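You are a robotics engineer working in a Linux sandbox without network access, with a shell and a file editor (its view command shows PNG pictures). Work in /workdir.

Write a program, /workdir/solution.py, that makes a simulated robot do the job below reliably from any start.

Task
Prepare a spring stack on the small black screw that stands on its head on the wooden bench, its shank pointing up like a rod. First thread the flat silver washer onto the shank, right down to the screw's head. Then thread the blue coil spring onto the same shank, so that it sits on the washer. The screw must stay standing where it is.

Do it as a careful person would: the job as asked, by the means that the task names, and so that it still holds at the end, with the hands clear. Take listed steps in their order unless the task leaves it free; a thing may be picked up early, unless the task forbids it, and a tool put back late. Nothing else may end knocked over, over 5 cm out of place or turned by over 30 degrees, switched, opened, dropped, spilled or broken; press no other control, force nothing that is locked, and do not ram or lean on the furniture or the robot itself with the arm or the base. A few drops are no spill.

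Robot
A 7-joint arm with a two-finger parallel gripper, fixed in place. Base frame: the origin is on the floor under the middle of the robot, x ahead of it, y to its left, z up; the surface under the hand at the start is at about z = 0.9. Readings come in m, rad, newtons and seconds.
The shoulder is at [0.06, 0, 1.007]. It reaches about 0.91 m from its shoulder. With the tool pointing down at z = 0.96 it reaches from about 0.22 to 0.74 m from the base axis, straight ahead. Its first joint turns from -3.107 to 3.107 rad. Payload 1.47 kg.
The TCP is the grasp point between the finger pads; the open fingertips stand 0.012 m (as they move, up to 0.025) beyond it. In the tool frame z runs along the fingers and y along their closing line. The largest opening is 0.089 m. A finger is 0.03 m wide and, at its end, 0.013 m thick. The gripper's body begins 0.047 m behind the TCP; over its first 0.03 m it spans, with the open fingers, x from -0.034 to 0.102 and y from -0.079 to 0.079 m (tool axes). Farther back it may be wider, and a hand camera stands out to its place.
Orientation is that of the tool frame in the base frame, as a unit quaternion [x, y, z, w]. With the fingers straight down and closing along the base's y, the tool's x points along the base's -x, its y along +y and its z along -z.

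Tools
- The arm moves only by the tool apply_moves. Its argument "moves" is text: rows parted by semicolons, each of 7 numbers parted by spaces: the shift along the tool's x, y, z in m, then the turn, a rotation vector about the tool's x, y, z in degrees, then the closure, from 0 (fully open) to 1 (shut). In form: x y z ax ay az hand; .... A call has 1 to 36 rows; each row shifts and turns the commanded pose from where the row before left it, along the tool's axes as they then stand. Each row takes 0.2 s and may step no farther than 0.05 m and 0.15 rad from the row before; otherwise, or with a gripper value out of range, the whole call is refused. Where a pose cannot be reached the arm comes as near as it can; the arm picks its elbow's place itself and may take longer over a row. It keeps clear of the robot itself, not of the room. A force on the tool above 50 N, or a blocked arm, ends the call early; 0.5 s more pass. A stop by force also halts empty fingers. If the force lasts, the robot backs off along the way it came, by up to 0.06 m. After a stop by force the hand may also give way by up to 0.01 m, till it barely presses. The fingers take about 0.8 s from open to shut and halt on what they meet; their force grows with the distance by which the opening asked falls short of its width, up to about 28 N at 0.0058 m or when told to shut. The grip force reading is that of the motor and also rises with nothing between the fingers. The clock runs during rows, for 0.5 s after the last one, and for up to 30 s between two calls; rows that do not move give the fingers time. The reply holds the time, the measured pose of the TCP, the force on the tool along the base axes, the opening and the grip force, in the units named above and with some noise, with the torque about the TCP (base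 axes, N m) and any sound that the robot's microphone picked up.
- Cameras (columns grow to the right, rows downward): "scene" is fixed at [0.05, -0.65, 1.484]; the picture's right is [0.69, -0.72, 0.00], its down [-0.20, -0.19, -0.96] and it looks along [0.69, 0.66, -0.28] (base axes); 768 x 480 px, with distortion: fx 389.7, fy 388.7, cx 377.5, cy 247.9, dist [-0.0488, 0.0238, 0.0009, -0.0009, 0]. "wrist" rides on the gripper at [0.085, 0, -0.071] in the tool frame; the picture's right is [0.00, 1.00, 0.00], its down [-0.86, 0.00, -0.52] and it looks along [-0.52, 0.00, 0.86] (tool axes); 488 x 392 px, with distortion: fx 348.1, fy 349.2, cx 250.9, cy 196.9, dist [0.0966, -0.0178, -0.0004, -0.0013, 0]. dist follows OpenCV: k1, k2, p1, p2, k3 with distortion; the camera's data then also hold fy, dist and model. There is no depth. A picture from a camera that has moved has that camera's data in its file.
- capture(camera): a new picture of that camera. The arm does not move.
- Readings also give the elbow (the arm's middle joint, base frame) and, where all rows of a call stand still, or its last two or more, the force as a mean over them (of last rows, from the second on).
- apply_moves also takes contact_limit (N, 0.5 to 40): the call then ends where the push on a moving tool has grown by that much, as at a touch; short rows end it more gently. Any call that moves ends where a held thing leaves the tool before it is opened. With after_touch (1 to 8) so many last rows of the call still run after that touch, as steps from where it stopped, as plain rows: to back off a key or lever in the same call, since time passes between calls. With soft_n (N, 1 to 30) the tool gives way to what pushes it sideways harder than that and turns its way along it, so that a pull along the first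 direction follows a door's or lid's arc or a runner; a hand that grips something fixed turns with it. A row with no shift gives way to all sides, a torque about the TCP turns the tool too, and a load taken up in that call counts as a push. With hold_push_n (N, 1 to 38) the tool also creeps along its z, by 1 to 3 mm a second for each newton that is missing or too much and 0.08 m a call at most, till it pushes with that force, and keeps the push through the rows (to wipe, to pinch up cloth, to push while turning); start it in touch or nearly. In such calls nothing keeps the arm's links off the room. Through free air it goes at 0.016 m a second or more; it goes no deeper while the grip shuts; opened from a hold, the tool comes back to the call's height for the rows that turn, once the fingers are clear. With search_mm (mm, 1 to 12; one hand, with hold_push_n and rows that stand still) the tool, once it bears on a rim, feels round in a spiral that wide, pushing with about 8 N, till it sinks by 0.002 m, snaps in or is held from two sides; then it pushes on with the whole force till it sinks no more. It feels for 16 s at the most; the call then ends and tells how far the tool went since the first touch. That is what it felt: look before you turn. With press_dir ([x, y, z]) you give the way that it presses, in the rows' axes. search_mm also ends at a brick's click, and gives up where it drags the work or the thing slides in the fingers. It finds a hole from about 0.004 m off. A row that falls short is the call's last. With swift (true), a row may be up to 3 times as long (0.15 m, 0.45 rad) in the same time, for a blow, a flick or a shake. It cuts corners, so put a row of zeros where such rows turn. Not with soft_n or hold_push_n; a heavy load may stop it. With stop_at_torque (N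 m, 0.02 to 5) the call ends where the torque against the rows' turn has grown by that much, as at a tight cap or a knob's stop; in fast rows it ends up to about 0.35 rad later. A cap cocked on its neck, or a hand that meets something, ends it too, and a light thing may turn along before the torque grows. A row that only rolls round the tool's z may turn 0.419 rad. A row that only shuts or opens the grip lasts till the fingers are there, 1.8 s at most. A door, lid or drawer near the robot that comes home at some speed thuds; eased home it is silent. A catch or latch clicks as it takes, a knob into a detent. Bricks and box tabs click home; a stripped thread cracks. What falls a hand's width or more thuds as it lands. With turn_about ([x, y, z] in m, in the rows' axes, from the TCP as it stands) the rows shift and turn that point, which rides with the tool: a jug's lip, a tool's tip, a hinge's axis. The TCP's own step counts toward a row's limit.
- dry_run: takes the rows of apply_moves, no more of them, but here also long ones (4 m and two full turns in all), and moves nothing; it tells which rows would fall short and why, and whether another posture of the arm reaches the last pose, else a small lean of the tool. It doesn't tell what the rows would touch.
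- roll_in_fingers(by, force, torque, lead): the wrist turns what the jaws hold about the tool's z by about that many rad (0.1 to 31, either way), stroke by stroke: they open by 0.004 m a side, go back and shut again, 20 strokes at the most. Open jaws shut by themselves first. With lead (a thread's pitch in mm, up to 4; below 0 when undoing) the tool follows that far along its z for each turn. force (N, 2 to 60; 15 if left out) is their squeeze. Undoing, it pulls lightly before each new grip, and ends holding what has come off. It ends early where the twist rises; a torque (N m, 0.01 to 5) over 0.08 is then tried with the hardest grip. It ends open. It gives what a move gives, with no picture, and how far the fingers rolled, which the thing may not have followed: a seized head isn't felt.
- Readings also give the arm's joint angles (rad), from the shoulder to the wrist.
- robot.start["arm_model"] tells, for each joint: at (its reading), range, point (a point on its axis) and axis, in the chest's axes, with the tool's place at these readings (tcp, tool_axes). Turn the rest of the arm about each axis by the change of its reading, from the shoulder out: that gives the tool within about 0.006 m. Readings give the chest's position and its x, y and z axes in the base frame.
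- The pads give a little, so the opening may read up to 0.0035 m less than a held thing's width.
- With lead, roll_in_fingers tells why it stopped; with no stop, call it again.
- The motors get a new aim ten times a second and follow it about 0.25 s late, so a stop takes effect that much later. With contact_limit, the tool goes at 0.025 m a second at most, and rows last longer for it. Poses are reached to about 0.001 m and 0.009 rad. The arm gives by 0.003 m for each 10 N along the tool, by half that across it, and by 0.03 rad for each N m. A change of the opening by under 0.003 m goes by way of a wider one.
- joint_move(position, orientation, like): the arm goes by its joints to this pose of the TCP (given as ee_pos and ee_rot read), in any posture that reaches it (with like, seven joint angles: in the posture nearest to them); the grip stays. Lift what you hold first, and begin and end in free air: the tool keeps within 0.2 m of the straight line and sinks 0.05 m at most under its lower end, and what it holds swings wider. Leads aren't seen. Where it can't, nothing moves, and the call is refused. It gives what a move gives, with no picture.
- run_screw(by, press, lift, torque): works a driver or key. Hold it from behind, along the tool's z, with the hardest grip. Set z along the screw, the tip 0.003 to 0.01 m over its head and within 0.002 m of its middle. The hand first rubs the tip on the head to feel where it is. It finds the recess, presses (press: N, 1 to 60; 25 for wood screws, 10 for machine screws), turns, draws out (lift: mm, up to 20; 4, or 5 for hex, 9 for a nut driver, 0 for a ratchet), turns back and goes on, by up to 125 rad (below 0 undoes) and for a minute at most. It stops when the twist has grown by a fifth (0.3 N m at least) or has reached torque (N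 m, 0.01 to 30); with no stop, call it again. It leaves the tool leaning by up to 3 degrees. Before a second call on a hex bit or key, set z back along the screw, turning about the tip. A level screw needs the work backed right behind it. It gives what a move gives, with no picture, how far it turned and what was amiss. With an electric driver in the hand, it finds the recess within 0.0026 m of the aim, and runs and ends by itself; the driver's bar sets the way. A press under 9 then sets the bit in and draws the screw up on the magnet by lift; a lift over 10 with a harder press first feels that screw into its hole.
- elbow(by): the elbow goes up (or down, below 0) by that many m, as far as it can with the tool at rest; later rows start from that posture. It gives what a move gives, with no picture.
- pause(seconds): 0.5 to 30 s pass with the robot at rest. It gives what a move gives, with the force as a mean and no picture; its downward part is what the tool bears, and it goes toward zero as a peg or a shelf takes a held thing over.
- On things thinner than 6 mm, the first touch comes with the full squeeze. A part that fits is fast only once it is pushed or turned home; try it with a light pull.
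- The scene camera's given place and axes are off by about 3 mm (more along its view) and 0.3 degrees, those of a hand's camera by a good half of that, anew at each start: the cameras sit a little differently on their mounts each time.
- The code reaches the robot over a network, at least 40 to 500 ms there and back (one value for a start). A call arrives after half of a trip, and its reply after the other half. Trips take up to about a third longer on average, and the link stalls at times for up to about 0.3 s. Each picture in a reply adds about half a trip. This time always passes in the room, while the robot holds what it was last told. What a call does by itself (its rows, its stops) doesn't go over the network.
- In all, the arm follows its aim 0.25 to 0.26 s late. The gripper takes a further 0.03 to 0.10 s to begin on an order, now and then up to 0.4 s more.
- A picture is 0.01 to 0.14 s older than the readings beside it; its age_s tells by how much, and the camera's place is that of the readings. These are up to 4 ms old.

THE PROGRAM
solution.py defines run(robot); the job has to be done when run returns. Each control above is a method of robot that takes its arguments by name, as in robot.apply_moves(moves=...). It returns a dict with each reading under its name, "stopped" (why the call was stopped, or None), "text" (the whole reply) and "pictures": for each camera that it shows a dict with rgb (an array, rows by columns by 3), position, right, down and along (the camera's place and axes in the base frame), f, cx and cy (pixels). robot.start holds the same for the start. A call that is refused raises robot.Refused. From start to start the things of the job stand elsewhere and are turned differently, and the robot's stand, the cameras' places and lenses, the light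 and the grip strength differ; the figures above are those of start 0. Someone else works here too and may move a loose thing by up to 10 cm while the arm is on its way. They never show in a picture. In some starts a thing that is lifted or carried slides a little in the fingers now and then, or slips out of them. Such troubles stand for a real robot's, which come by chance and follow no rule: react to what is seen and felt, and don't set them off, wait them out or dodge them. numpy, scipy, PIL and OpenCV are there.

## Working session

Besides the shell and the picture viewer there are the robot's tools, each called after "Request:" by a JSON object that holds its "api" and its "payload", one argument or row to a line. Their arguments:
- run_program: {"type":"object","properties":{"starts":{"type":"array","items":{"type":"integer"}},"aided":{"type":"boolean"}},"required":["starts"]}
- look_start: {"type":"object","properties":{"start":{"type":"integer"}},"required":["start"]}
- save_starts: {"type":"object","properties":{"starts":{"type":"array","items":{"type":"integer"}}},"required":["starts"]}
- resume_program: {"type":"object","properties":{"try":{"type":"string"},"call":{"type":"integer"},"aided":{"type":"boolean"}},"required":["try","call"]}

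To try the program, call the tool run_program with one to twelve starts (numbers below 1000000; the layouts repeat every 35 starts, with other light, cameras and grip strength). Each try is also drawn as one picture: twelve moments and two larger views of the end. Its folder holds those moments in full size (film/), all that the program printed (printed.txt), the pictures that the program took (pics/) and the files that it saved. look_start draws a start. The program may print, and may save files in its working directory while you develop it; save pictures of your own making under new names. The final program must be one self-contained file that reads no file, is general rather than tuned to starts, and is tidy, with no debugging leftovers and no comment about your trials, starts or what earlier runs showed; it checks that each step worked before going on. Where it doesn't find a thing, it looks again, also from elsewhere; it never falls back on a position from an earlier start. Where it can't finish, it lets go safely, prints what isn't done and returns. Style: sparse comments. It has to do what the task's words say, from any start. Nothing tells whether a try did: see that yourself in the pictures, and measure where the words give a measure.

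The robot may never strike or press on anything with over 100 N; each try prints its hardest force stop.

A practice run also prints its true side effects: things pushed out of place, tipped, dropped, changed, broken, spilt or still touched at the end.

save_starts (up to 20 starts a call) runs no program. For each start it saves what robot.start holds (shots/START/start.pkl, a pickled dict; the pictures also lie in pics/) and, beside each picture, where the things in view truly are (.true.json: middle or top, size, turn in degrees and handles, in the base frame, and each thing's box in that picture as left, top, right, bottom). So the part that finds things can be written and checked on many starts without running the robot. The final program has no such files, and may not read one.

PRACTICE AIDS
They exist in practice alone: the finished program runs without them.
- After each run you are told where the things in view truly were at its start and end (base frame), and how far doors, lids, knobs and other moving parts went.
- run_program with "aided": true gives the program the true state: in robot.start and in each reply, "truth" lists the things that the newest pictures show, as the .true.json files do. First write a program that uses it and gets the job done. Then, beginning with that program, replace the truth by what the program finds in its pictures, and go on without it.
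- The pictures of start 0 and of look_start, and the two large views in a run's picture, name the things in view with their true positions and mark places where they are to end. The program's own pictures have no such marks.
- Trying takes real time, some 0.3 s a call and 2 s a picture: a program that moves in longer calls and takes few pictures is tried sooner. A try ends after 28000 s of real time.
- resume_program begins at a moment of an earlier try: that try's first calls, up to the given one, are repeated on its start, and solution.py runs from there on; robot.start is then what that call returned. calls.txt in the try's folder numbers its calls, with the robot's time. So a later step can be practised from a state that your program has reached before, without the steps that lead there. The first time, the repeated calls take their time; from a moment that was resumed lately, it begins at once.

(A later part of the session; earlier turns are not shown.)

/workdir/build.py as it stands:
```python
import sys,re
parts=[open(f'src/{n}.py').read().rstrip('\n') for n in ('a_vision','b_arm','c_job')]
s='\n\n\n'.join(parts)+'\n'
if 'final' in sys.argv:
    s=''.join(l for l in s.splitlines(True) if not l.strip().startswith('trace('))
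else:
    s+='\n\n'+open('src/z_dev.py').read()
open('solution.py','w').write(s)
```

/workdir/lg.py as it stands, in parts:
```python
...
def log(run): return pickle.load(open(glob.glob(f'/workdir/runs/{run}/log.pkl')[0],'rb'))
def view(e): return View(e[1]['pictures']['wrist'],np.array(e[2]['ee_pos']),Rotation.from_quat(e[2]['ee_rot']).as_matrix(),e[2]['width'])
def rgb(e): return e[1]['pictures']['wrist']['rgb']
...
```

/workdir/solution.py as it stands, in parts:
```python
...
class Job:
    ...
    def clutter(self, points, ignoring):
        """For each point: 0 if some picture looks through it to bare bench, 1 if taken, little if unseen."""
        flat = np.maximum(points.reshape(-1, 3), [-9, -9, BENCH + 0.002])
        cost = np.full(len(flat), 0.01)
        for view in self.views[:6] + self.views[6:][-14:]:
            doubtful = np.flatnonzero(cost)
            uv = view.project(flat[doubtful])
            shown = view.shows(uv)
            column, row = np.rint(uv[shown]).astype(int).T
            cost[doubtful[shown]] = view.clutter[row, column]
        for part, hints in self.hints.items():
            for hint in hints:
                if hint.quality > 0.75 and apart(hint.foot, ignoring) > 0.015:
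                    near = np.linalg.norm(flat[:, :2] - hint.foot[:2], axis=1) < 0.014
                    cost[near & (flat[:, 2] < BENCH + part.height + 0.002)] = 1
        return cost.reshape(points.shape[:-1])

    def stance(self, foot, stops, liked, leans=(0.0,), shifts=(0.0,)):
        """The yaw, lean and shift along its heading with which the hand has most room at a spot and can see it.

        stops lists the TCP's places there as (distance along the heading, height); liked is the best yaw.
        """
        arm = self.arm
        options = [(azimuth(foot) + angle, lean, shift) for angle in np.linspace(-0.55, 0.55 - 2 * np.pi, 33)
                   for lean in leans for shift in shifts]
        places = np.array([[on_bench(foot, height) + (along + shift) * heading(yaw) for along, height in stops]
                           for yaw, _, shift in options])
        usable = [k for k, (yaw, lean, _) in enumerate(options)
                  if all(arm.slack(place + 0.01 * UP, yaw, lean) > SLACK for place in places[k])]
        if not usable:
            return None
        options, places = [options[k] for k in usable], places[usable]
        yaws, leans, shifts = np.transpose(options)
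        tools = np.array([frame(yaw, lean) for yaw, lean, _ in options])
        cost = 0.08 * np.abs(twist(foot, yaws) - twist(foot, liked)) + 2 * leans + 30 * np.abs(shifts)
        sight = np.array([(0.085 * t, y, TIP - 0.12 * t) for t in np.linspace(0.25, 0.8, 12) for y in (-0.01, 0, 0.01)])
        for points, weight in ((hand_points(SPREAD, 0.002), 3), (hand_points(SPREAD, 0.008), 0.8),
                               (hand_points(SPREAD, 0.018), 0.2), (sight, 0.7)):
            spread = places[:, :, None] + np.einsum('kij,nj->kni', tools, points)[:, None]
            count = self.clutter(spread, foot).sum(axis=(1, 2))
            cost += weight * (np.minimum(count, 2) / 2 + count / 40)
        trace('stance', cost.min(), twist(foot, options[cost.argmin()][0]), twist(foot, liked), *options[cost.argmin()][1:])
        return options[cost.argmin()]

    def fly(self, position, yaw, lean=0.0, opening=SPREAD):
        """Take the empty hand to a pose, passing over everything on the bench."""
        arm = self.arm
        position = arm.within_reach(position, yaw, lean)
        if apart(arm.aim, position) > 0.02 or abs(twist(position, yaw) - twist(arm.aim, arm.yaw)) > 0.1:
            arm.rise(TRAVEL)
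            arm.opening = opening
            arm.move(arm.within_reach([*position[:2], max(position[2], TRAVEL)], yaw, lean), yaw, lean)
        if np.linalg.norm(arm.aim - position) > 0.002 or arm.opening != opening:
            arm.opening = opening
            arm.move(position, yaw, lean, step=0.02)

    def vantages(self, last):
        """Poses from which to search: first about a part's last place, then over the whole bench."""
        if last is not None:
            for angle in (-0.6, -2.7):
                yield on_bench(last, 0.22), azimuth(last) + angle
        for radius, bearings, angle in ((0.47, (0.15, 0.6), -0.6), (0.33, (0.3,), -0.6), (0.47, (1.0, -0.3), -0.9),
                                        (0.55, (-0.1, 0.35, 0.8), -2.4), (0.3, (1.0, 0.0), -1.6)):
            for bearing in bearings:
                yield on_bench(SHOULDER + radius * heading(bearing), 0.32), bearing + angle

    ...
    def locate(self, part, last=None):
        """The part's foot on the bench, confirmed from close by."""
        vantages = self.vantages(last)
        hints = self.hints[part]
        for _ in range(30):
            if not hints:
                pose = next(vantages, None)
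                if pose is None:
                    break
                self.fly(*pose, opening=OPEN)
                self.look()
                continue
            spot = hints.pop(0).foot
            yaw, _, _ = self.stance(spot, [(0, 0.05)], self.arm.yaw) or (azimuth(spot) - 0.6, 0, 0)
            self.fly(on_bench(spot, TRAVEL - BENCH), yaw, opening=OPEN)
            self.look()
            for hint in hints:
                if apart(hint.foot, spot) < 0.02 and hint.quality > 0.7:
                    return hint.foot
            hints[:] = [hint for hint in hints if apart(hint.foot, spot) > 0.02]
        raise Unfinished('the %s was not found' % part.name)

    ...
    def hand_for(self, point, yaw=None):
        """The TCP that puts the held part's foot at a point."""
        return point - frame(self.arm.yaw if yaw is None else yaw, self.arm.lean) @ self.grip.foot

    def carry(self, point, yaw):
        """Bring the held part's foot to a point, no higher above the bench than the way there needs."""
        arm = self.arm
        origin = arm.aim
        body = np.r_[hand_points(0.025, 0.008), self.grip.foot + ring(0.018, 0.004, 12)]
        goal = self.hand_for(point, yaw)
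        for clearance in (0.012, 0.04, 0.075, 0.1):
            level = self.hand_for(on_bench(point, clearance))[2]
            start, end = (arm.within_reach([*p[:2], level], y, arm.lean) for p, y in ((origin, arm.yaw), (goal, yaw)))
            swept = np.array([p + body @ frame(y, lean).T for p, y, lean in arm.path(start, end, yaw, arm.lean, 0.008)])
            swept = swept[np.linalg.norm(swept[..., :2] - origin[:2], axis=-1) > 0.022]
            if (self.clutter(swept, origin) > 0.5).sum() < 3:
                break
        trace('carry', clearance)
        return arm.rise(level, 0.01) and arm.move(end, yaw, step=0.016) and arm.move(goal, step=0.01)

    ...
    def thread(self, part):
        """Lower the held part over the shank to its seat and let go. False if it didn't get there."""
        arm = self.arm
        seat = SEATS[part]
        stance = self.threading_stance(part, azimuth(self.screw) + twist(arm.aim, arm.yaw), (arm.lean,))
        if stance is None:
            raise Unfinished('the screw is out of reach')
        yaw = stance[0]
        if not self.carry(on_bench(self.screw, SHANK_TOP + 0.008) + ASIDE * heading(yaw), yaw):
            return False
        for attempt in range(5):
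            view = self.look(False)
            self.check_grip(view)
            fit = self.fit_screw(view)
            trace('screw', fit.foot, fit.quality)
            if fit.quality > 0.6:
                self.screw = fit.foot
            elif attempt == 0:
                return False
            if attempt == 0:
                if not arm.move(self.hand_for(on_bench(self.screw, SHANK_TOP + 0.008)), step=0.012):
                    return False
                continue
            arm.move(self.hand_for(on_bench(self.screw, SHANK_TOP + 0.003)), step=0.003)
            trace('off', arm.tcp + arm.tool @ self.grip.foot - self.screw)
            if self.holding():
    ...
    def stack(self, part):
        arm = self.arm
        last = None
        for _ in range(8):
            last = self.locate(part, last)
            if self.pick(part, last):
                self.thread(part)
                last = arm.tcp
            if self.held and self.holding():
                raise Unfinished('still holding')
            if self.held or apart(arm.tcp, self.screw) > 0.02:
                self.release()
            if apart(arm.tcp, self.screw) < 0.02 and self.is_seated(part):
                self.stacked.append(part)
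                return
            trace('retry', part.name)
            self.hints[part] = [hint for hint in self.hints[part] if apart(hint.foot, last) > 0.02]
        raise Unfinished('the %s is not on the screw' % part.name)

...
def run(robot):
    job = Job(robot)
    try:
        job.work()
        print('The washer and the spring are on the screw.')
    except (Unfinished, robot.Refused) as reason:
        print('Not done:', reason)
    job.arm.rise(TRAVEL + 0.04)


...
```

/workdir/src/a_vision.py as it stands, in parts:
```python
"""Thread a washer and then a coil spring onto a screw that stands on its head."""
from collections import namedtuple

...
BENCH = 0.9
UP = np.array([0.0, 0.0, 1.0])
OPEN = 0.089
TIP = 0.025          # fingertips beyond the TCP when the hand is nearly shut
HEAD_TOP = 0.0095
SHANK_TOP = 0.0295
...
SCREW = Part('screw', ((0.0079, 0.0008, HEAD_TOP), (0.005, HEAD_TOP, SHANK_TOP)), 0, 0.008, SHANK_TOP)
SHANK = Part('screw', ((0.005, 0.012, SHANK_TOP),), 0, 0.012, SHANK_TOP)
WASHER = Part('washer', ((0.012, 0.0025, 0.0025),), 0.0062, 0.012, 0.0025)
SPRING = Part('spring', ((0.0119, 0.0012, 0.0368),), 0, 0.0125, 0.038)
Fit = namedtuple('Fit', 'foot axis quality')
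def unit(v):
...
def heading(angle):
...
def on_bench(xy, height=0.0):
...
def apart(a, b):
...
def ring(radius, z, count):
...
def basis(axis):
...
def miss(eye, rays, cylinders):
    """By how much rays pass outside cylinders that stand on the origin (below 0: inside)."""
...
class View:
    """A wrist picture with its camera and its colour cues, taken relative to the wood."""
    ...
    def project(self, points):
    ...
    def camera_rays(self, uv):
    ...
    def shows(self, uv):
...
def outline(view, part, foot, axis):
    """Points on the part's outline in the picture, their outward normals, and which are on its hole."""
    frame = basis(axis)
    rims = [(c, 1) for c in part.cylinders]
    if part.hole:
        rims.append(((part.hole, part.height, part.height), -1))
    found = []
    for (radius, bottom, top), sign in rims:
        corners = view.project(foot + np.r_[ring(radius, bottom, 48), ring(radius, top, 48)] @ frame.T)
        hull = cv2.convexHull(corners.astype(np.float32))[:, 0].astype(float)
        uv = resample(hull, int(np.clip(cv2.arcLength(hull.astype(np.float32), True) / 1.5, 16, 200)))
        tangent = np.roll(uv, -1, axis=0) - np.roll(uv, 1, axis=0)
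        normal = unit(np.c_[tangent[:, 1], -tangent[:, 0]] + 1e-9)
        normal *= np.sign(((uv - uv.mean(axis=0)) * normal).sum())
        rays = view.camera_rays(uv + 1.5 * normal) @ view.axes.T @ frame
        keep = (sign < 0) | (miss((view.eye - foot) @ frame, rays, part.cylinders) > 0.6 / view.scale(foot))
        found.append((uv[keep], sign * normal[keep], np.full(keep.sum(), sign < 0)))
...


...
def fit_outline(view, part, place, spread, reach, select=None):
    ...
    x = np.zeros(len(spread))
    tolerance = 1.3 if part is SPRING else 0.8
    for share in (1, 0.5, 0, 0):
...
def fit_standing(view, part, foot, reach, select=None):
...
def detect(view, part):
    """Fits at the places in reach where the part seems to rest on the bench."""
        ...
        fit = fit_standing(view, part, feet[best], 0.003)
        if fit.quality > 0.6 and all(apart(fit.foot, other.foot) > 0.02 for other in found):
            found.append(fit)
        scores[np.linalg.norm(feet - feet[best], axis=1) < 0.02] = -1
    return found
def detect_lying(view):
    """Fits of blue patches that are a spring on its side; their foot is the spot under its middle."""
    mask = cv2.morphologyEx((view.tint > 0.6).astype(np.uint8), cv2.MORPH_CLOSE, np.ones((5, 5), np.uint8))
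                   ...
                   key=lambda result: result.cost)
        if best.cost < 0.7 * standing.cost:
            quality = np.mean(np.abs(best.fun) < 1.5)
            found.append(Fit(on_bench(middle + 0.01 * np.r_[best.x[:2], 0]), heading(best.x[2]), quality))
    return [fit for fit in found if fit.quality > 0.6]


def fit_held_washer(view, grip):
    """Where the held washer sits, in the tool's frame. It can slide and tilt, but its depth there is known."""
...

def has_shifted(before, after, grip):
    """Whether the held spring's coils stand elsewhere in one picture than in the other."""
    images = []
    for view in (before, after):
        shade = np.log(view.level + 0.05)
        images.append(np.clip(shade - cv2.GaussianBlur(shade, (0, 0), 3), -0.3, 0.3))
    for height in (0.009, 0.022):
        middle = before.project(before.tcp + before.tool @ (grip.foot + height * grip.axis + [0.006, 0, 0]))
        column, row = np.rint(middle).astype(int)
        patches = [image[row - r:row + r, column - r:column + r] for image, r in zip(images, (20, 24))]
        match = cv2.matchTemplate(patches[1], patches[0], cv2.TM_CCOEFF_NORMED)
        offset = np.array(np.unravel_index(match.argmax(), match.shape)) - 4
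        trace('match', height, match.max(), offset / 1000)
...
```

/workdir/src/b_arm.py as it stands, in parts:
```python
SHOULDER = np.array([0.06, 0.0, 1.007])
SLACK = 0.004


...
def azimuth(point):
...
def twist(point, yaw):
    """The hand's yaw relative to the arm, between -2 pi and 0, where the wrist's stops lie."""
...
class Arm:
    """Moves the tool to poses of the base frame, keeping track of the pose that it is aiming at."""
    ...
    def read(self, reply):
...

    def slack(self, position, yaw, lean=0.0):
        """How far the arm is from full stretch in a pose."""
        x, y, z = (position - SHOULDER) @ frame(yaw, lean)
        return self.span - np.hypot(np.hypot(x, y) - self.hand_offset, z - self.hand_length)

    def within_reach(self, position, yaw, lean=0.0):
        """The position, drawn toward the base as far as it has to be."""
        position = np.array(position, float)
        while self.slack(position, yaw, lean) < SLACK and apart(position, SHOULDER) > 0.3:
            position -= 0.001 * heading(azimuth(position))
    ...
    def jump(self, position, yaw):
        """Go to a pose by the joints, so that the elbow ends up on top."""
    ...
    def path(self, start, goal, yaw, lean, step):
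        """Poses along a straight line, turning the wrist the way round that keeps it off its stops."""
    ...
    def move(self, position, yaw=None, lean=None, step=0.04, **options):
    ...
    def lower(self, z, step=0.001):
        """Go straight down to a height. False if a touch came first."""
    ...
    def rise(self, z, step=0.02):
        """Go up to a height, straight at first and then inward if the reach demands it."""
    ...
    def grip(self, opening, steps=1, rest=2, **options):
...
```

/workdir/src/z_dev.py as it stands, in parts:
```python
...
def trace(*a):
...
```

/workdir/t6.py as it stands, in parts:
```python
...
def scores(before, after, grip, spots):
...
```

View /workdir/v/a.png

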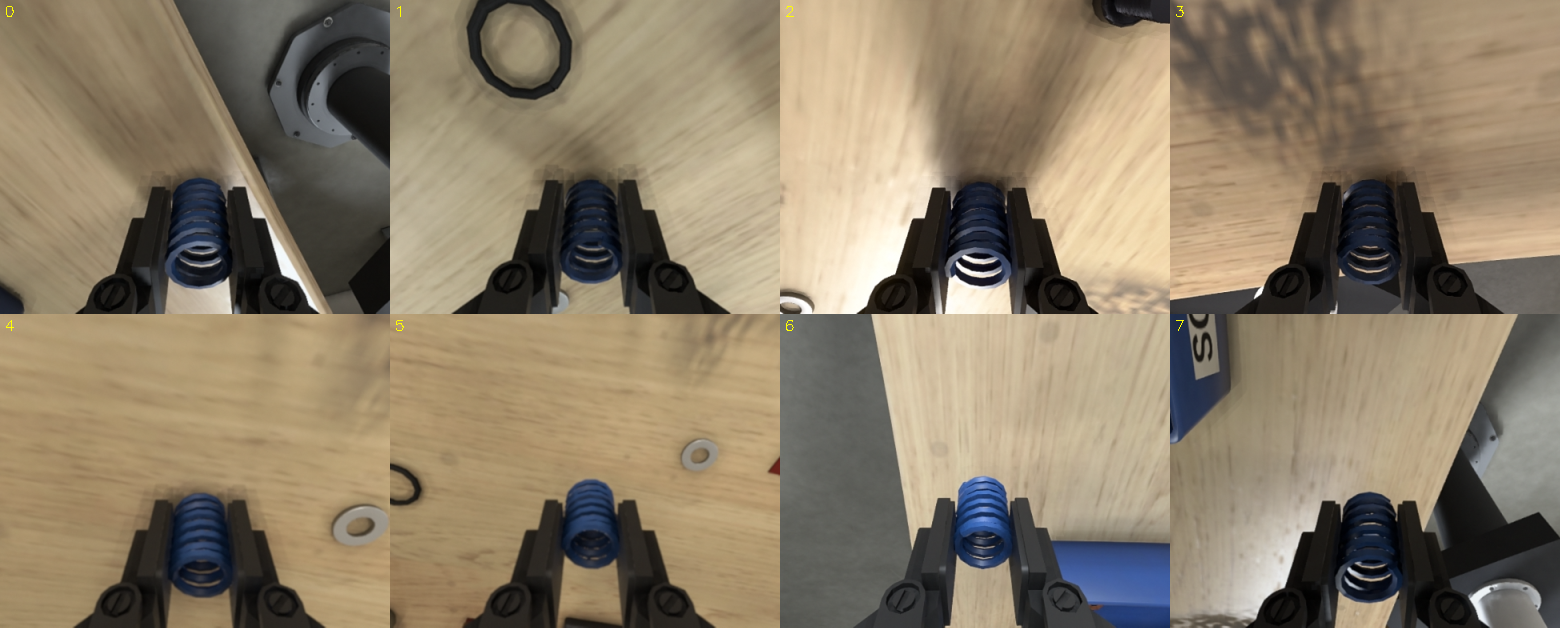

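```bash
cd /workdir && python - <<'EOF'
s=open('src/a_vision.py').read()
i=s.index('def has_shifted')
s=s[:i]+'''def has_shifted(before, after, grip):
    """Whether the held spring's coils stand elsewhere in one picture than in the other."""
    middle = before.project(before.tcp + before.tool @ (grip.foot + 0.03 * grip.axis + [0.004, 0, 0]))
    column, row = np.rint(middle).astype(int)
    patches = []
    for view, play in ((after, 3), (before, 0)):
        shade = np.log(view.level + 0.05)
        shade = np.clip(shade - cv2.GaussianBlur(shade, (0, 0), 4), -0.3, 0.3)
        patches.append(shade[row - 45 - play:row + 45 + play, column - 24 - play:column + 24 + play])
    trace('match', cv2.matchTemplate(*patches, cv2.TM_CCOEFF_NORMED).max())
    return cv2.matchTemplate(*patches, cv2.TM_CCOEFF_NORMED).max() < 0.5
'''
s=s.replace('''    """Fits of blue patches that are a spring on its side; their foot is the spot under its middle."""''',
'''    """Fits of a spring on its side to blue patches, with the spot under its middle as their foot."""''')
s=s.replace('''        if best.cost < 0.7 * standing.cost:
            quality = np.mean(np.abs(best.fun) < 1.5)
            found.append(Fit(on_bench(middle + 0.01 * np.r_[best.x[:2], 0]), heading(best.x[2]), quality))
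    return [fit for fit in found if fit.quality > 0.6]
''','''        close = np.mean(np.abs(best.fun) < 1.5)
        quality = 0.8 + 0.2 * close if close > 0.6 and best.cost < 0.7 * standing.cost else 0.5 * close
        found.append(Fit(on_bench(middle + 0.01 * np.r_[best.x[:2], 0]), heading(best.x[2]), quality))
    return [fit for fit in found if fit.quality > 0.15 and np.hypot(*fit.foot[:2]) < 0.9]
''')
s=s.replace('''    found = []
    for _ in range(3):
        best = scores.argmax()''','''    found = []
    for _ in range(3):
        best = scores.argmax()''')
s=s.replace('''        if fit.quality > 0.6 and all(apart(fit.foot, other.foot) > 0.02 for other in found):
            found.append(fit)
''','''        if fit.quality > 0.6:
            found.append(fit)
''')
s=s.replace('''def fit_held_washer(''','''def distinct(fits):
    """The fits, without those that lie on an earlier one."""
    kept = []
    for fit in fits:
        if all(apart(fit.foot, other.foot) > 0.022 for other in kept):
            kept.append(fit)
    return kept


def best_first(fits):
    return sorted(fits, key=lambda fit: -fit.quality)


def find(view, part):
    return distinct(best_first(detect(view, part) + (detect_lying(view) if part is SPRING else [])))


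def unhidden(view, part, foot, axis):
    """A choice of outline points that keeps those which the given part doesn't cover."""
    frame = basis(axis)
    return lambda uv, normal: miss((view.eye - foot) @ frame, view.camera_rays(uv) @ view.axes.T @ frame,
                                   part.cylinders) > 0.003


def fit_held_washer(''')
open('src/a_vision.py','w').write(s)

s=open('src/b_arm.py').read()
s=s.replace('''    def slack(self, position, yaw, lean=0.0):
        """How far the arm is from full stretch in a pose."""
        x, y, z = (position - SHOULDER) @ frame(yaw, lean)
        return self.span - np.hypot(np.hypot(x, y) - self.hand_offset, z - self.hand_length)
''','''    def stretch(self, position, yaw, lean):
        """The distance from the shoulder to the wrist in a pose."""
        x, y, z = (position - SHOULDER) @ frame(yaw, lean)
        return np.hypot(np.hypot(x, y) - self.hand_offset, z - self.hand_length)

    def reaches(self, position, yaw, lean):
        return FOLDED < self.stretch(position, yaw, lean) < self.span - SLACK
''')
s=s.replace("while self.slack(position, yaw, lean) < SLACK and","while self.stretch(position, yaw, lean) > self.span - SLACK and")
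s=s.replace("SLACK = 0.004\n","SLACK = 0.004        # kept from the arm's full stretch\nFOLDED = 0.27        # least distance from the shoulder to the wrist\n")
open('src/b_arm.py','w').write(s)
EOF
cat > src/c_job.py <<'EOF'
TRAVEL = BENCH + 0.14
CARRY = SHANK_TOP + 0.022      # a carried part clears the shank even if it slides in the fingers
SPREAD = 0.038                 # opening around a part
ASIDE = 0.055                  # distance from the screw at which a held part is lined up
GRASPS = {WASHER: TIP, SPRING: 0.034}
SQUEEZES = {WASHER: 0.021, SPRING: 0.017}      # a hard squeeze pops the washer out of the fingertips
HOVERS = {WASHER: SHANK_TOP + 0.008, SPRING: CARRY}
SEATS = {WASHER: HEAD_TOP, SPRING: HEAD_TOP + WASHER.height}
NUDGES = 0.001 * np.array([(0, 0, 0), (0, 0, 0), (1, 0, 0), (-1, 0, 0), (0, 1, 0), (0, -1, 0)])

# Ways to stand a lying spring up: the hand's lean at the grasp and afterwards, and the TCP's place at the grasp.
TURNOVERS = ((0.42, -0.95, (-0.009, 0.0315)), (-0.95, 0.42, (0.013, 0.029)))

Stance = namedtuple('Stance', 'cost yaw lean shift')


class Unfinished(Exception):
    pass


def hand_points(opening, margin):
    """Points on the outside of the fingers, the gripper's body and the wrist, in the tool's frame."""
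    points = []
    for z in np.arange(TIP + margin / 2, -0.047, -0.009):
        outer = opening / 2 + 0.013 + 0.4 * max(TIP - z, 0) + margin
        half = 0.015 + margin
        edge = [(x, outer) for x in np.linspace(-half, half, 6)]
        edge += [(x, y) for x in (-half, 0, half) for y in np.linspace(opening / 2, outer, 3, endpoint=False)]
        points += [(x, side * y, z) for x, y in edge for side in (-1, 1)]
    points += [(x, y, -0.047 + margin / 3) for x in np.linspace(-0.034 - margin, 0.102 + margin, 10)
               for y in np.linspace(-0.079 - margin, 0.079 + margin, 11)]
    points += [(-0.04 - margin, y, z) for y in np.linspace(-0.05, 0.05, 7) for z in np.linspace(-0.06, -0.2, 10)]
    return np.array(points)


class Job:
    def __init__(self, robot):
        self.robot = robot
        self.arm = Arm(robot)
        self.views = []
        self.hints = {'screw': [], 'washer': [], 'spring': []}
        self.places = []
        self.screw = None
        self.stacked = []
        self.held = None
        self.grip = None
        self.grasp_view = None
        self.midplane = 0.0      # the tool's y at which the camera sees the middle between the fingers

    def picture(self):
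        picture = self.robot.capture(camera='wrist')['pictures']['wrist']
        return View(picture, self.arm.tcp, self.arm.tool, self.arm.width)

    def look(self):
        """Take a picture with the empty hand, and note where loose parts seem to be."""
        view = self.picture()
        self.views.append(view)
        for part in [SPRING] if self.stacked else [SCREW, WASHER, SPRING]:
            self.hints[part.name] = best_first(distinct(find(view, part) + self.hints[part.name]))
        return view

    def clutter(self, points, ignoring):
        """For each point: 0 if some picture looks through it to bare bench, 1 if taken, little if unseen."""
        flat = np.maximum(points.reshape(-1, 3), [-9, -9, BENCH + 0.002])
        cost = 0.01 * (flat[:, 2] < BENCH + 0.1)
        for view in self.views[:6] + self.views[6:][-14:]:
            doubtful = np.flatnonzero(cost)
            uv = view.project(flat[doubtful])
            shown = view.shows(uv)
            column, row = np.rint(uv[shown]).astype(int).T
            cost[doubtful[shown]] = view.clutter[row, column]
        for part in (SCREW, WASHER, SPRING):
            for hint in self.hints[part.name]:
                if hint.quality > 0.75 and apart(hint.foot, ignoring) > 0.015:
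                    near = np.linalg.norm(flat[:, :2] - hint.foot[:2], axis=1) < 0.014
                    cost[near & (flat[:, 2] < BENCH + part.height + 0.002)] = 1
        return cost.reshape(points.shape[:-1])

    def stance(self, foot, stops, liked, lean=0.0, shifts=(0.0,), within=np.pi):
        """The yaw and the shift along its heading with which the hand has most room at a spot and can see it.

        stops lists the TCP's places there as (distance along the heading, height); liked is the best yaw.
        """
        options, places = [], []
        for yaw in liked + np.linspace(-within, within, 2 * int(np.ceil(within / 0.16)) + 1):
            for shift in shifts:
                points = [on_bench(foot, height) + (along + shift) * heading(yaw) for along, height in stops]
                if abs(twist(foot, yaw) + np.pi) < np.pi - 0.5 and all(self.arm.reaches(p, yaw, lean) for p in points):
                    options.append((yaw, lean, shift))
                    places.append(points)
        if not options:
            return None
        yaws, _, shifts = np.transpose(options)
        tools = np.array([frame(yaw, lean) for yaw in yaws])
        cost = 0.08 * np.abs(twist(foot, yaws) - twist(foot, liked)) + 30 * np.abs(shifts)
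        sight = np.array([(0.085 * t, y, TIP - 0.12 * t) for t in np.linspace(0.25, 0.8, 12) for y in (-0.01, 0, 0.01)])
        for points, weight in ((hand_points(SPREAD, 0.002), 3), (hand_points(SPREAD, 0.008), 0.8),
                               (hand_points(SPREAD, 0.018), 0.2), (sight, 0.7)):
            spread = np.array(places)[:, :, None] + np.einsum('kij,nj->kni', tools, points)[:, None]
            count = self.clutter(spread, foot).sum(axis=(1, 2))
            cost += weight * (np.minimum(count, 2) / 2 + count / 40)
        trace('stance', len(stops), cost.min(), twist(foot, options[cost.argmin()][0]), twist(foot, liked), *options[cost.argmin()][1:])
        return Stance(cost.min(), *options[cost.argmin()])

    def fly(self, position, yaw, lean=0.0, opening=SPREAD):
        """Take the empty hand to a pose, passing over everything on the bench."""
        arm = self.arm
        position = arm.within_reach(position, yaw, lean)
        if (apart(arm.aim, position) > 0.02 or abs(twist(position, yaw) - twist(arm.aim, arm.yaw)) > 0.1
                or abs(lean - arm.lean) > 0.1):
            arm.rise(TRAVEL)
            arm.opening = opening
            arm.move(arm.within_reach([*position[:2], max(position[2], TRAVEL)], yaw, lean), yaw, lean)
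        if np.linalg.norm(arm.aim - position) > 0.002 or arm.opening != opening:
            arm.opening = opening
            arm.move(position, yaw, lean, step=0.02)

    def vantages(self, last):
        """Poses from which to search: first about a part's last place, then over the whole bench."""
        if last is not None:
            for angle in (-0.6, -2.7):
                yield on_bench(last, 0.22), azimuth(last) + angle
        for radius, bearings, angle in ((0.47, (0.15, 0.6), -0.6), (0.33, (0.3,), -0.6), (0.47, (1.0, -0.3), -0.9),
                                        (0.55, (-0.1, 0.35, 0.8), -2.4), (0.3, (1.0, 0.0), -1.6)):
            for bearing in bearings:
                yield on_bench(SHOULDER + radius * heading(bearing), 0.32), bearing + angle

    def survey(self):
        poses = list(self.vantages(None))[:3]
        self.arm.jump(*poses[0])
        for pose in poses:
            self.fly(*pose, opening=OPEN)
            self.look()

    def locate(self, part, last=None):
        """Where the part rests on the bench, confirmed from close by."""
        vantages = self.vantages(last)
        refuted = []
        for _ in range(30):
            hints = [hint for hint in self.hints[part.name]
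                     if sum(apart(hint.foot, spot) < 0.02 for spot in refuted) < (2 if hint.quality > 0.6 else 1)]
            if not hints:
                pose = next(vantages, None)
                if pose is None:
                    break
                self.fly(*pose, opening=OPEN)
                self.look()
                continue
            spot = hints[0].foot
            again = any(apart(spot, other) < 0.02 for other in refuted)
            stance = self.stance(spot, [(0, 0.05)], self.arm.yaw + again * np.pi / 2)
            self.forget(part, spot)
            self.fly(on_bench(spot, TRAVEL - BENCH), stance.yaw if stance else azimuth(spot) - 0.6, opening=OPEN)
            self.look()
            for hint in self.hints[part.name]:
                if apart(hint.foot, spot) < 0.022 and hint.quality > 0.7:
                    trace('located', part.name, hint.foot, hint.axis, hint.quality)
                    return hint
            refuted.append(spot)
        raise Unfinished('the %s was not found' % part.name)

    def forget(self, part, spot):
        self.hints[part.name] = [hint for hint in self.hints[part.name] if apart(hint.foot, spot) > 0.022]

    def holding(self):
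        return 0.0215 < self.arm.width < 0.027 and self.arm.squeeze > 2.5

    def take_hold(self, part, foot, axis):
        """Note how a part that has just been gripped sits in the hand. False if the fingers missed it."""
        arm = self.arm
        trace('grasp', arm.tcp, arm.width)
        if not self.holding():
            return False
        self.held, self.hints[part.name] = part, []
        x, _, z = (foot - arm.tcp) @ arm.tool
        self.grip = Fit(np.array([x, self.midplane, z]), unit(axis @ frame(arm.yaw, arm.lean) * [1, 0, 1]), 1.0)
        return True

    def threading_stance(self, part, liked, lean):
        top = HOVERS[part] + GRASPS[part]
        return self.stance(self.screw, [(0, SEATS[part] + GRASPS[part]), (0, top), (ASIDE, top)], liked, lean)

    def picking_stance(self, part, foot):
        """A stance for the grasp from which the wrist has little to turn on the way to the screw."""
        away = foot - self.screw
        stops = [(0, GRASPS[part]), (0, GRASPS[part] + 0.015)]
        for lean in (0.0, -0.12, -0.24) if part is SPRING else (0.0,):
            plan = self.threading_stance(part, np.arctan2(away[1], away[0]), lean)
            liked = azimuth(foot) + twist(self.screw, plan.yaw) if plan else self.arm.yaw
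            stance = self.stance(foot, stops, liked, lean, (0, -0.007, 0.007) if part is WASHER else (0,))
            if stance and (plan or part is WASHER):
                return stance
        return None

    def pick(self, part, foot, stance):
        """Grasp a part that stands on the bench. False if it has gone or the grasp failed."""
        arm = self.arm
        height = GRASPS[part]
        shift = stance.shift * heading(stance.yaw)
        self.fly(on_bench(foot, TIP + part.height + 0.03) + shift, stance.yaw, stance.lean)
        for gap in (0.01, None):
            fit = fit_standing(self.look(), part, foot, 0.006)
            trace('pick', part.name, fit.foot, fit.quality)
            if fit.quality < 0.5 or apart(fit.foot, foot) > 0.01:
                return False
            foot = fit.foot
            if gap:
                hover = on_bench(foot, TIP + part.height + gap) + shift
                arm.move(arm.within_reach(hover, stance.yaw, stance.lean), step=0.01)
        if part is WASHER:
            # It is thin, so the fingertips have to bear on the bench while they close.
            arm.opening = 0.034
            arm.move(on_bench(foot, height + 0.003) + shift, step=0.003, contact_limit=2)
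            if arm.lower(BENCH + height - 0.006, 0.0007) or arm.tcp[2] > BENCH + height + 0.004:
                return False
            arm.grip(arm.opening, rest=4, hold_push_n=14)
            for _ in range(3):
                if arm.grip(SQUEEZES[part], 5, hold_push_n=14):
                    break
        else:
            if not arm.move(on_bench(foot, height), step=0.004, contact_limit=2):
                return False
            arm.grip(SQUEEZES[part], 6)
        self.places.append(foot)
        return self.take_hold(part, foot, UP)

    def rake(self, foot):
        """Draw a washer that is too far out for a grasp toward the base, with the edge of the leaning fingertips."""
        arm = self.arm
        stops = [(-0.025, 0.029), (-0.025, 0.045), (0.025, 0.029)]
        stance = self.stance(foot, stops, azimuth(foot) + np.pi, -0.42, within=0.8)
        if stance is None:
            raise Unfinished('the washer is out of reach')
        start = foot - 0.025 * heading(stance.yaw)
        self.fly(on_bench(start, 0.045), stance.yaw, stance.lean, opening=0.012)
        if not arm.lower(BENCH + 0.022, 0.001) and arm.tcp[2] < BENCH + 0.034:
            arm.move(arm.aim + 0.05 * heading(stance.yaw), step=0.004, hold_push_n=4)
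            arm.move(arm.aim + 0.003 * UP - 0.003 * heading(stance.yaw))
        trace('raked', arm.tcp)

    def stand_up(self, lying):
        """Grasp a spring that lies on its side, tip the hand over and set the spring down on its end."""
        arm = self.arm
        angle = np.arctan2(lying.axis[1], lying.axis[0])
        options = [(self.stance(lying.foot, [stop], angle + flip, lean, within=0.32), final, stop)
                   for lean, final, stop in TURNOVERS for flip in (0, np.pi)]
        options = [option for option in options if option[0]]
        if not options:
            raise Unfinished('the spring lies out of reach')
        stance, final, (along, height) = min(options)
        trace('standup', stance.cost, stance.lean, twist(lying.foot, stance.yaw))

        # The bench is sure to be there between any two spots on which something has stood.
        known = [self.screw, lying.foot] + self.places[:3]
        spots = [(a + b) / 2 for a, b in combinations(known, 2)] + self.places[:3]
        ends = []
        for spot in spots:
            end = self.stance(spot, [(0.01, 0.034)], azimuth(spot) + twist(lying.foot, stance.yaw), final)
            if end:
                ends.append((end.cost + 2 * apart(spot, lying.foot) + 100 * max(0.07 - apart(spot, self.screw), 0),
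                             end.yaw, *spot))
        if not ends:
            raise Unfinished('there is no room to stand the spring up')
        _, yaw, *spot = min(ends)
        trace('end', min(ends)[0], np.array(spot), twist(spot, yaw))

        place = on_bench(lying.foot, height) + along * heading(stance.yaw)
        self.fly(place + 0.035 * UP, stance.yaw, stance.lean, opening=0.05)
        if not arm.move(place, step=0.004, contact_limit=2):
            return None
        arm.grip(SQUEEZES[SPRING], 8)
        axis = np.sign(final - stance.lean) * heading(stance.yaw)
        if not self.take_hold(SPRING, lying.foot + SPRING.radius * UP - axis * SPRING.height / 2, axis):
            return None
        self.put_down(np.array(spot), yaw, final)

    def hand_for(self, point, yaw=None, lean=None):
        """The TCP that puts the held part's foot at a point."""
        arm = self.arm
        return point - frame(arm.yaw if yaw is None else yaw, arm.lean if lean is None else lean) @ self.grip.foot

    def carry(self, point, yaw, lean):
        """Bring the held part's foot to a point, no higher above the bench than the way there needs."""
        arm = self.arm
        body = np.r_[hand_points(0.025, 0.006), self.grip.foot + ring(0.016, 0.004, 12)]
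        goal = self.hand_for(point, yaw, lean)
        for clearance in (CARRY, 0.08, 0.105):
            level = self.hand_for(on_bench(point, clearance), yaw, lean)[2]
            start = arm.within_reach([*arm.aim[:2], level], arm.yaw, arm.lean)
            end = arm.within_reach([*goal[:2], level], yaw, lean)
            swept = np.array([p + body @ frame(*angles).T for p, *angles in arm.path(start, end, yaw, lean, 0.008)])
            blocked = (self.clutter(swept, arm.aim) > 0.5).sum()
            trace('carry', clearance, blocked)
            if blocked < 3:
                break
        return arm.rise(level, 0.01) and arm.move(end, yaw, lean, step=0.016) and arm.move(goal, step=0.01)

    def put_down(self, spot, yaw, lean):
        """Set the held part on the bench; the hand opens there, or wherever it has lost the part."""
        arm = self.arm
        if self.carry(on_bench(spot, 0.025), yaw, lean) or self.holding():
            arm.lower(self.hand_for(on_bench(spot, -0.012))[2], 0.002)
        trace('down', arm.tcp + arm.tool @ self.grip.foot)
        self.release()

    def release(self):
        self.arm.grip(max(self.arm.opening, SPREAD), 6)
        self.held = None
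        self.arm.rise(self.arm.aim[2] + 0.05, 0.008)

    def check_grip(self, view):
        """Bring the held part's place in the hand up to date. False if it can't be threaded like that."""
        if not self.holding():
            return False
        if self.held is SPRING:
            return not has_shifted(self.grasp_view, view, self.grip)
        fit = fit_held_washer(view, self.grip)
        trace('held', fit.foot, np.arctan2(fit.axis[0], -fit.axis[2]), fit.quality)
        if fit.quality > 0.4:
            self.grip, self.midplane = self.grip._replace(foot=fit.foot), fit.foot[1]
        return True

    def sight_screw(self, view):
        """Refit the screw's place to as much of it as the stacked washer and the held part leave in sight."""
        free = unhidden(view, self.held, view.tcp + view.tool @ self.grip.foot, view.tool @ self.grip.axis)
        base, top = view.project(np.array([self.screw, self.screw + SHANK_TOP * UP]))

        def select(uv, normal):
            return free(uv, normal) & (normal @ unit(top - base) > (-0.3 if self.stacked else -2))

        for reach in (0.005, 0.012):
            fit = fit_standing(view, SHANK if self.stacked else SCREW, self.screw, reach, select)
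            trace('screw', fit.foot, fit.quality)
            if fit.quality > 0.6:
                self.screw = fit.foot
                return True
        return False

    def thread(self, part):
        """Lower the held part over the shank. True if it came to rest on its seat."""
        arm = self.arm
        liked = azimuth(self.screw) + twist(arm.aim, arm.yaw)
        stance = self.threading_stance(part, liked, arm.lean) or self.threading_stance(part, liked, arm.lean - 0.1)
        if stance is None:
            raise Unfinished('the screw is out of reach')
        self.grasp_view = self.picture()
        if not self.carry(on_bench(self.screw, HOVERS[part]) + ASIDE * heading(stance.yaw), stance.yaw, stance.lean):
            return False
        view = self.picture()
        if not self.check_grip(view) or not self.sight_screw(view):
            return False
        for nudge in NUDGES:
            if not arm.move(self.hand_for(on_bench(self.screw, HOVERS[part])), step=0.01):
                return False
            view = self.picture()
            if not self.check_grip(view):
                return False
            if part is WASHER:
                self.sight_screw(view)
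            arm.move(self.hand_for(on_bench(self.screw + nudge, SHANK_TOP + 0.003)), step=0.003, contact_limit=2)
            trace('off', arm.tcp + arm.tool @ self.grip.foot - self.screw)
            if self.holding():
                arm.lower(self.hand_for(on_bench(self.screw, SEATS[part] - 0.004))[2], 0.0008)
            trace('seat', arm.tcp + arm.tool @ self.grip.foot - self.screw)
            if not self.holding():
                return False
            if (arm.tcp + arm.tool @ self.grip.foot)[2] < BENCH + SEATS[part] + 0.008:
                return True
            arm.rise(self.hand_for(on_bench(self.screw, HOVERS[part]))[2], 0.004)
        return False

    def is_seated(self, part):
        """Whether the part shows on its seat, seen from above the screw."""
        view = self.picture()
        select = unhidden(view, SHANK, self.screw, UP) if part is WASHER else None
        fit = fit_standing(view, part._replace(hole=0), self.screw + SEATS[part] * UP, 0.005, select)
        trace('seated', part.name, fit.foot - self.screw, fit.quality)
        return fit.quality > 0.55 and apart(fit.foot, self.screw) < 0.005

    def attempt(self, part, found):
        """Take the next step with a part that has been found, and end with the hand empty."""
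        stance = None if found.axis[2] < 0.5 else self.picking_stance(part, found.foot)
        if found.axis[2] < 0.5:
            self.stand_up(found)
        elif stance is None and part is WASHER:
            self.rake(found.foot)
        elif stance is None:
            raise Unfinished('the spring is out of reach')
        elif self.pick(part, found.foot, stance):
            threaded = False
            try:
                threaded = self.thread(part)
            finally:
                if not threaded and self.holding():
                    self.put_down(self.places[-1], stance.yaw, stance.lean)
        if self.held or self.arm.aim[2] < BENCH + 0.06:
            self.release()

    def stack(self, part):
        arm = self.arm
        last = None
        for _ in range(12):
            found = self.locate(part, last)
            if apart(found.foot, self.screw) < 0.018:
                if self.is_seated(part):
                    break
                raise Unfinished('the %s is caught on the screw' % part.name)
            self.attempt(part, found)
            if apart(arm.tcp, self.screw) < 0.02 and self.is_seated(part):
                break
            trace('retry', part.name)
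            last = arm.tcp
            self.forget(part, found.foot)
            self.look()
        else:
            raise Unfinished('the %s is not on the screw' % part.name)
        self.stacked.append(part)
        self.hints[part.name] = []

    def work(self):
        self.survey()
        self.screw = self.locate(SCREW).foot
        self.stack(WASHER)
        self.stack(SPRING)


def run(robot):
    job = Job(robot)
    try:
        job.work()
        print('The washer and the spring are on the screw.')
    except (Unfinished, robot.Refused) as reason:
        print('Not done:', reason)
    job.arm.rise(TRAVEL + 0.04)
EOF
sed -i 's/^from collections import namedtuple/from collections import namedtuple\nfrom itertools import combinations/' src/a_vision.py
sed -i "s/if part is SPRING else 0.8/if part.name == 'spring' else 0.8/" src/a_vision.py
python build.py && python -c "import solution"
```

```text
(no output)
```

Request:
{"api": "run_program", "payload": {
  "starts": [1,2,3,4,9,11,12,19],
  "aided": true
}}

```text
start 1: the program ran to its end; ended at 271 s after 134 calls; force stops 0; side effects: spring tipped; picture: runs/012_start1/film.png
truly, at the start (base frame, m): washer middle [0.654, 0.305, 0.901], turned -157.0 degrees; cap screw middle [0.66, 0.254, 0.915], turned -153.0 degrees; die spring middle [0.511, 0.08, 0.919], turned 170.0 degrees; red shop rag middle [0.318, 0.346, 0.903]
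truly, at the end (base frame, m): cap screw middle [0.66, 0.254, 0.915], turned -153.0 degrees; die spring middle [0.66, 0.257, 0.931], turned 151.0 degrees; o-ring middle [0.773, 0.264, 0.902], turned -135.0 degrees; inspection stamp middle [0.785, 0.389, 0.934], turned -45.0 degrees; felt oil dauber middle [0.863, 0.311, 0.943], turned -135.0 degrees; blue parts bin middle [0.752, 0.045, 0.93], turned -45.0 degrees; blue ink pad middle [0.7, 0.474, 0.906], turned -45.0 degrees; cracked rusty washer middle [0.743, 0.018, 0.905], turned 35.0 degrees; felt oil pad middle [0.94, 0.234, 0.91], turned -135.0 degrees; red shop rag middle [0.318, 0.346, 0.903]; route card middle [0.544, 0.601, 0.901], turned -41.0 degrees; paint brush middle [0.978, 0.059, 0.908], turned -42.0 degrees; green parts bin middle [0.879, -0.083, 0.93], turned -45.0 degrees
The washer and the spring are on the screw.
t 270.9 retries 4

start 2: the program ran to its end; ended at 145 s after 92 calls; force stops 0; side effects: none; picture: runs/012_start2/film.png
truly, at the start (base frame, m): washer middle [0.566, 0.342, 0.901], turned 83.0 degrees; cap screw middle [0.555, 0.217, 0.915], turned 157.0 degrees; die spring middle [0.627, 0.298, 0.919], turned -29.0 degrees; red shop rag middle [0.354, 0.382, 0.903]
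truly, at the end (base frame, m): washer middle [0.555, 0.217, 0.911], turned 72.0 degrees; cap screw middle [0.555, 0.217, 0.915], turned 157.0 degrees; die spring middle [0.555, 0.217, 0.931], turned -34.0 degrees; o-ring middle [0.762, 0.253, 0.902], turned -135.0 degrees; left finishing bench drawer middle [0.612, 0.158, 0.778], slid to 0.0 (shut 0.0, open 0.415); red shop rag middle [0.354, 0.382, 0.903]; blue ink pad middle [0.735, 0.509, 0.906], turned -45.0 degrees; felt oil dauber middle [0.898, 0.347, 0.943], turned -135.0 degrees
truly, parts that move: left finishing bench drawer slides from 0 (shut) to 415 (open) mm: 0 at the start, 0 to 0 on the way, 0 at the end
The washer and the spring are on the screw.
t 144.9 retries 2

start 3: the program ran to its end; ended at 536 s after 188 calls; force stops 0; side effects: none; picture: runs/012_start3/film.png
truly, at the start (base frame, m): washer middle [0.728, 0.252, 0.901], turned -105.0 degrees; cap screw middle [0.726, 0.158, 0.915], turned 2.0 degrees; die spring middle [0.719, 0.031, 0.919], turned -147.0 degrees; red shop rag middle [0.354, 0.311, 0.903]
truly, at the end (base frame, m): washer middle [0.728, 0.252, 0.901], turned -105.0 degrees; cap screw middle [0.726, 0.158, 0.915], turned 2.0 degrees; die spring middle [0.719, 0.031, 0.919], turned -147.0 degrees; o-ring middle [0.761, 0.116, 0.902], turned -135.0 degrees; inspection stamp middle [0.82, 0.354, 0.934], turned -45.0 degrees; felt oil dauber middle [0.898, 0.276, 0.943], turned -135.0 degrees; blue ink pad middle [0.735, 0.439, 0.906], turned -45.0 degrees; cracked rusty washer middle [0.75, -0.071, 0.905], turned -95.0 degrees; blue parts bin middle [0.74, -0.103, 0.93], turned -45.0 degrees; felt oil pad middle [0.976, 0.198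, 0.91], turned -135.0 degrees; red shop rag middle [0.354, 0.311, 0.903]; cracked rusty washer middle [0.731, -0.13, 0.905], turned 35.0 degrees; route card middle [0.58, 0.566, 0.901], turned -41.0 degrees
Not done: the washer is not on the screw
t 535.8 retries 12

start 4: the program ran to its end; ended at 175 s after 97 calls; force stops 0; side effects: none; picture: runs/012_start4/film.png
truly, at the start (base frame, m): washer middle [0.515, 0.294, 0.901], turned 83.0 degrees; cap screw middle [0.472, 0.219, 0.915], turned -94.0 degrees; die spring middle [0.468, 0.041, 0.919], turned 179.0 degrees
truly, at the end (base frame, m): washer middle [0.472, 0.219, 0.911], turned 76.0 degrees; cap screw middle [0.472, 0.219, 0.915], turned -94.0 degrees; die spring middle [0.472, 0.219, 0.931], turned 163.0 degrees; red shop rag middle [0.283, 0.382, 0.903]; blue parts bin middle [0.667, 0.031, 0.93], turned -45.0 degrees; left finishing bench drawer middle [0.541, 0.158, 0.778], slid to 0.0 (shut 0.0, open 0.415); inspection stamp middle [0.749, 0.424, 0.934], turned -45.0 degrees; blue ink pad middle [0.665, 0.509, 0.906], turned -45.0 degrees
truly, parts that move: left finishing bench drawer slides from 0 (shut) to 415 (open) mm: 0 at the start, 0 to 0 on the way, 0 at the end
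The washer and the spring are on the screw.
t 175.0 retries 2

start 9: the program ran to its end; ended at 253 s after 183 calls; force stops 0; side effects: none; picture: runs/012_start9/film.png
truly, at the start (base frame, m): washer middle [0.638, 0.236, 0.901], turned 3.0 degrees; cap screw middle [0.689, 0.005, 0.915], turned 1.0 degrees; die spring middle [0.791, 0.066, 0.919], turned -168.0 degrees
truly, at the end (base frame, m): washer middle [0.69, 0.006, 0.911], turned -27.0 degrees; cap screw middle [0.689, 0.005, 0.915], turned 1.0 degrees; die spring middle [0.791, 0.066, 0.919], turned -168.0 degrees; o-ring middle [0.836, 0.112, 0.902], turned -135.0 degrees; cracked rusty washer middle [0.825, -0.075, 0.905], turned -95.0 degrees; blue parts bin middle [0.815, -0.107, 0.93], turned -45.0 degrees; cracked rusty washer middle [0.806, -0.134, 0.905], turned 35.0 degrees; felt oil dauber middle [0.933, 0.311, 0.943], turned -135.0 degrees; inspection stamp middle [0.856, 0.389, 0.934], turned -45.0 degrees; felt oil pad middle [1.011, 0.234, 0.91], turned -135.0 degrees; green parts bin middle [0.942, -0.235, 0.93], turned -45.0 degrees; paint brush middle [1.041, -0.093, 0.908], turned -42.0 degrees
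Not done: the spring is not on the screw
t 252.8 retries 13

start 11: the program ran to its end; ended at 138 s after 66 calls; force stops 0; side effects: none; picture: runs/012_start11/film.png
truly, at the start (base frame, m): washer middle [0.593, 0.277, 0.901], turned -17.0 degrees; cap screw middle [0.629, 0.06, 0.915], turned 84.0 degrees; die spring middle [0.52, 0.05, 0.919], turned 82.0 degrees; red shop rag middle [0.318, 0.346, 0.903]
truly, at the end (base frame, m): washer middle [0.629, 0.06, 0.911], turned -31.0 degrees; cap screw middle [0.629, 0.06, 0.915], turned 84.0 degrees; die spring middle [0.63, 0.061, 0.931], turned 41.0 degrees; o-ring middle [0.646, 0.137, 0.902], turned -135.0 degrees; cracked rusty washer middle [0.635, -0.051, 0.905], turned -95.0 degrees; blue parts bin middle [0.624, -0.083, 0.93], turned -45.0 degrees; left finishing bench drawer middle [0.577, 0.123, 0.778], slid to 0.0 (shut 0.0, open 0.415); paint brush middle [0.851, -0.068, 0.908], turned -42.0 degrees; felt oil dauber middle [0.863, 0.311, 0.943], turned -135.0 degrees; felt oil pad middle [0.94, 0.234, 0.91], turned -135.0 degrees; inspection stamp middle [0.785, 0.389, 0.934], turned -45.0 degrees
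truly, parts that move: left finishing bench drawer slides from 0 (shut) to 415 (open) mm: 0 at the start, 0 to 0 on the way, 0 at the end
The washer and the spring are on the screw.
t 137.9 retries 1

start 12: the program ran to its end; ended at 165 s after 98 calls; force stops 0; side effects: none; picture: runs/012_start12/film.png
truly, at the start (base frame, m): washer middle [0.647, 0.199, 0.901], turned 59.0 degrees; cap screw middle [0.645, 0.118, 0.915], turned 110.0 degrees; die spring middle [0.727, 0.181, 0.919], turned -15.0 degrees
truly, at the end (base frame, m): washer middle [0.645, 0.118, 0.911], turned 55.0 degrees; cap screw middle [0.645, 0.118, 0.915], turned 110.0 degrees; die spring middle [0.647, 0.118, 0.931], turned -118.0 degrees; blue parts bin middle [0.771, -0.006, 0.93], turned -45.0 degrees; cracked rusty washer middle [0.782, 0.026, 0.905], turned -95.0 degrees; o-ring middle [0.793, 0.213, 0.902], turned -135.0 degrees; left finishing bench drawer middle [0.612, 0.088, 0.778], slid to 0.0 (shut 0.0, open 0.415); inspection stamp middle [0.82, 0.354, 0.934], turned -45.0 degrees; felt oil dauber middle [0.898, 0.276, 0.943], turned -135.0 degrees; blue ink pad middle [0.735, 0.439, 0.906], turned -45.0 degrees; felt oil pad middle [0.976, 0.198, 0.91], turned -135.0 degrees; green parts bin middle [0.899, -0.133, 0.93], turned -45.0 degrees; red shop rag middle [0.354, 0.311, 0.903]; paint brush middle [0.998, 0.008, 0.908], turned -42.0 degrees
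truly, parts that move: left finishing bench drawer slides from 0 (shut) to 415 (open) mm: 0 at the start, 0 to 0 on the way, 0 at the end
The washer and the spring are on the screw.
t 164.5 retries 2

start 19: the program ran to its end; ended at 368 s after 161 calls; force stops 0; side effects: spring tipped; picture: runs/012_start19/film.png
truly, at the start (base frame, m): washer middle [0.636, 0.302, 0.901], turned -13.0 degrees; cap screw middle [0.594, 0.078, 0.915], turned 35.0 degrees; die spring middle [0.538, 0.093, 0.919], turned 144.0 degrees; red shop rag middle [0.283, 0.311, 0.903]
truly, at the end (base frame, m): washer middle [0.593, 0.078, 0.911], turned 22.0 degrees; cap screw middle [0.594, 0.078, 0.915], turned 35.0 degrees; die spring middle [0.56, 0.159, 0.912], turned 15.0 degrees; blue parts bin middle [0.677, -0.03, 0.93], turned -45.0 degrees; cracked rusty washer middle [0.669, -0.057, 0.905], turned 35.0 degrees
truly, parts that move: left finishing bench drawer slides from 0 (shut) to 415 (open) mm: 0 at the start, 0 to 0 on the way, 0 at the end
Not done: the spring was not found
t 367.2 retries 4
```

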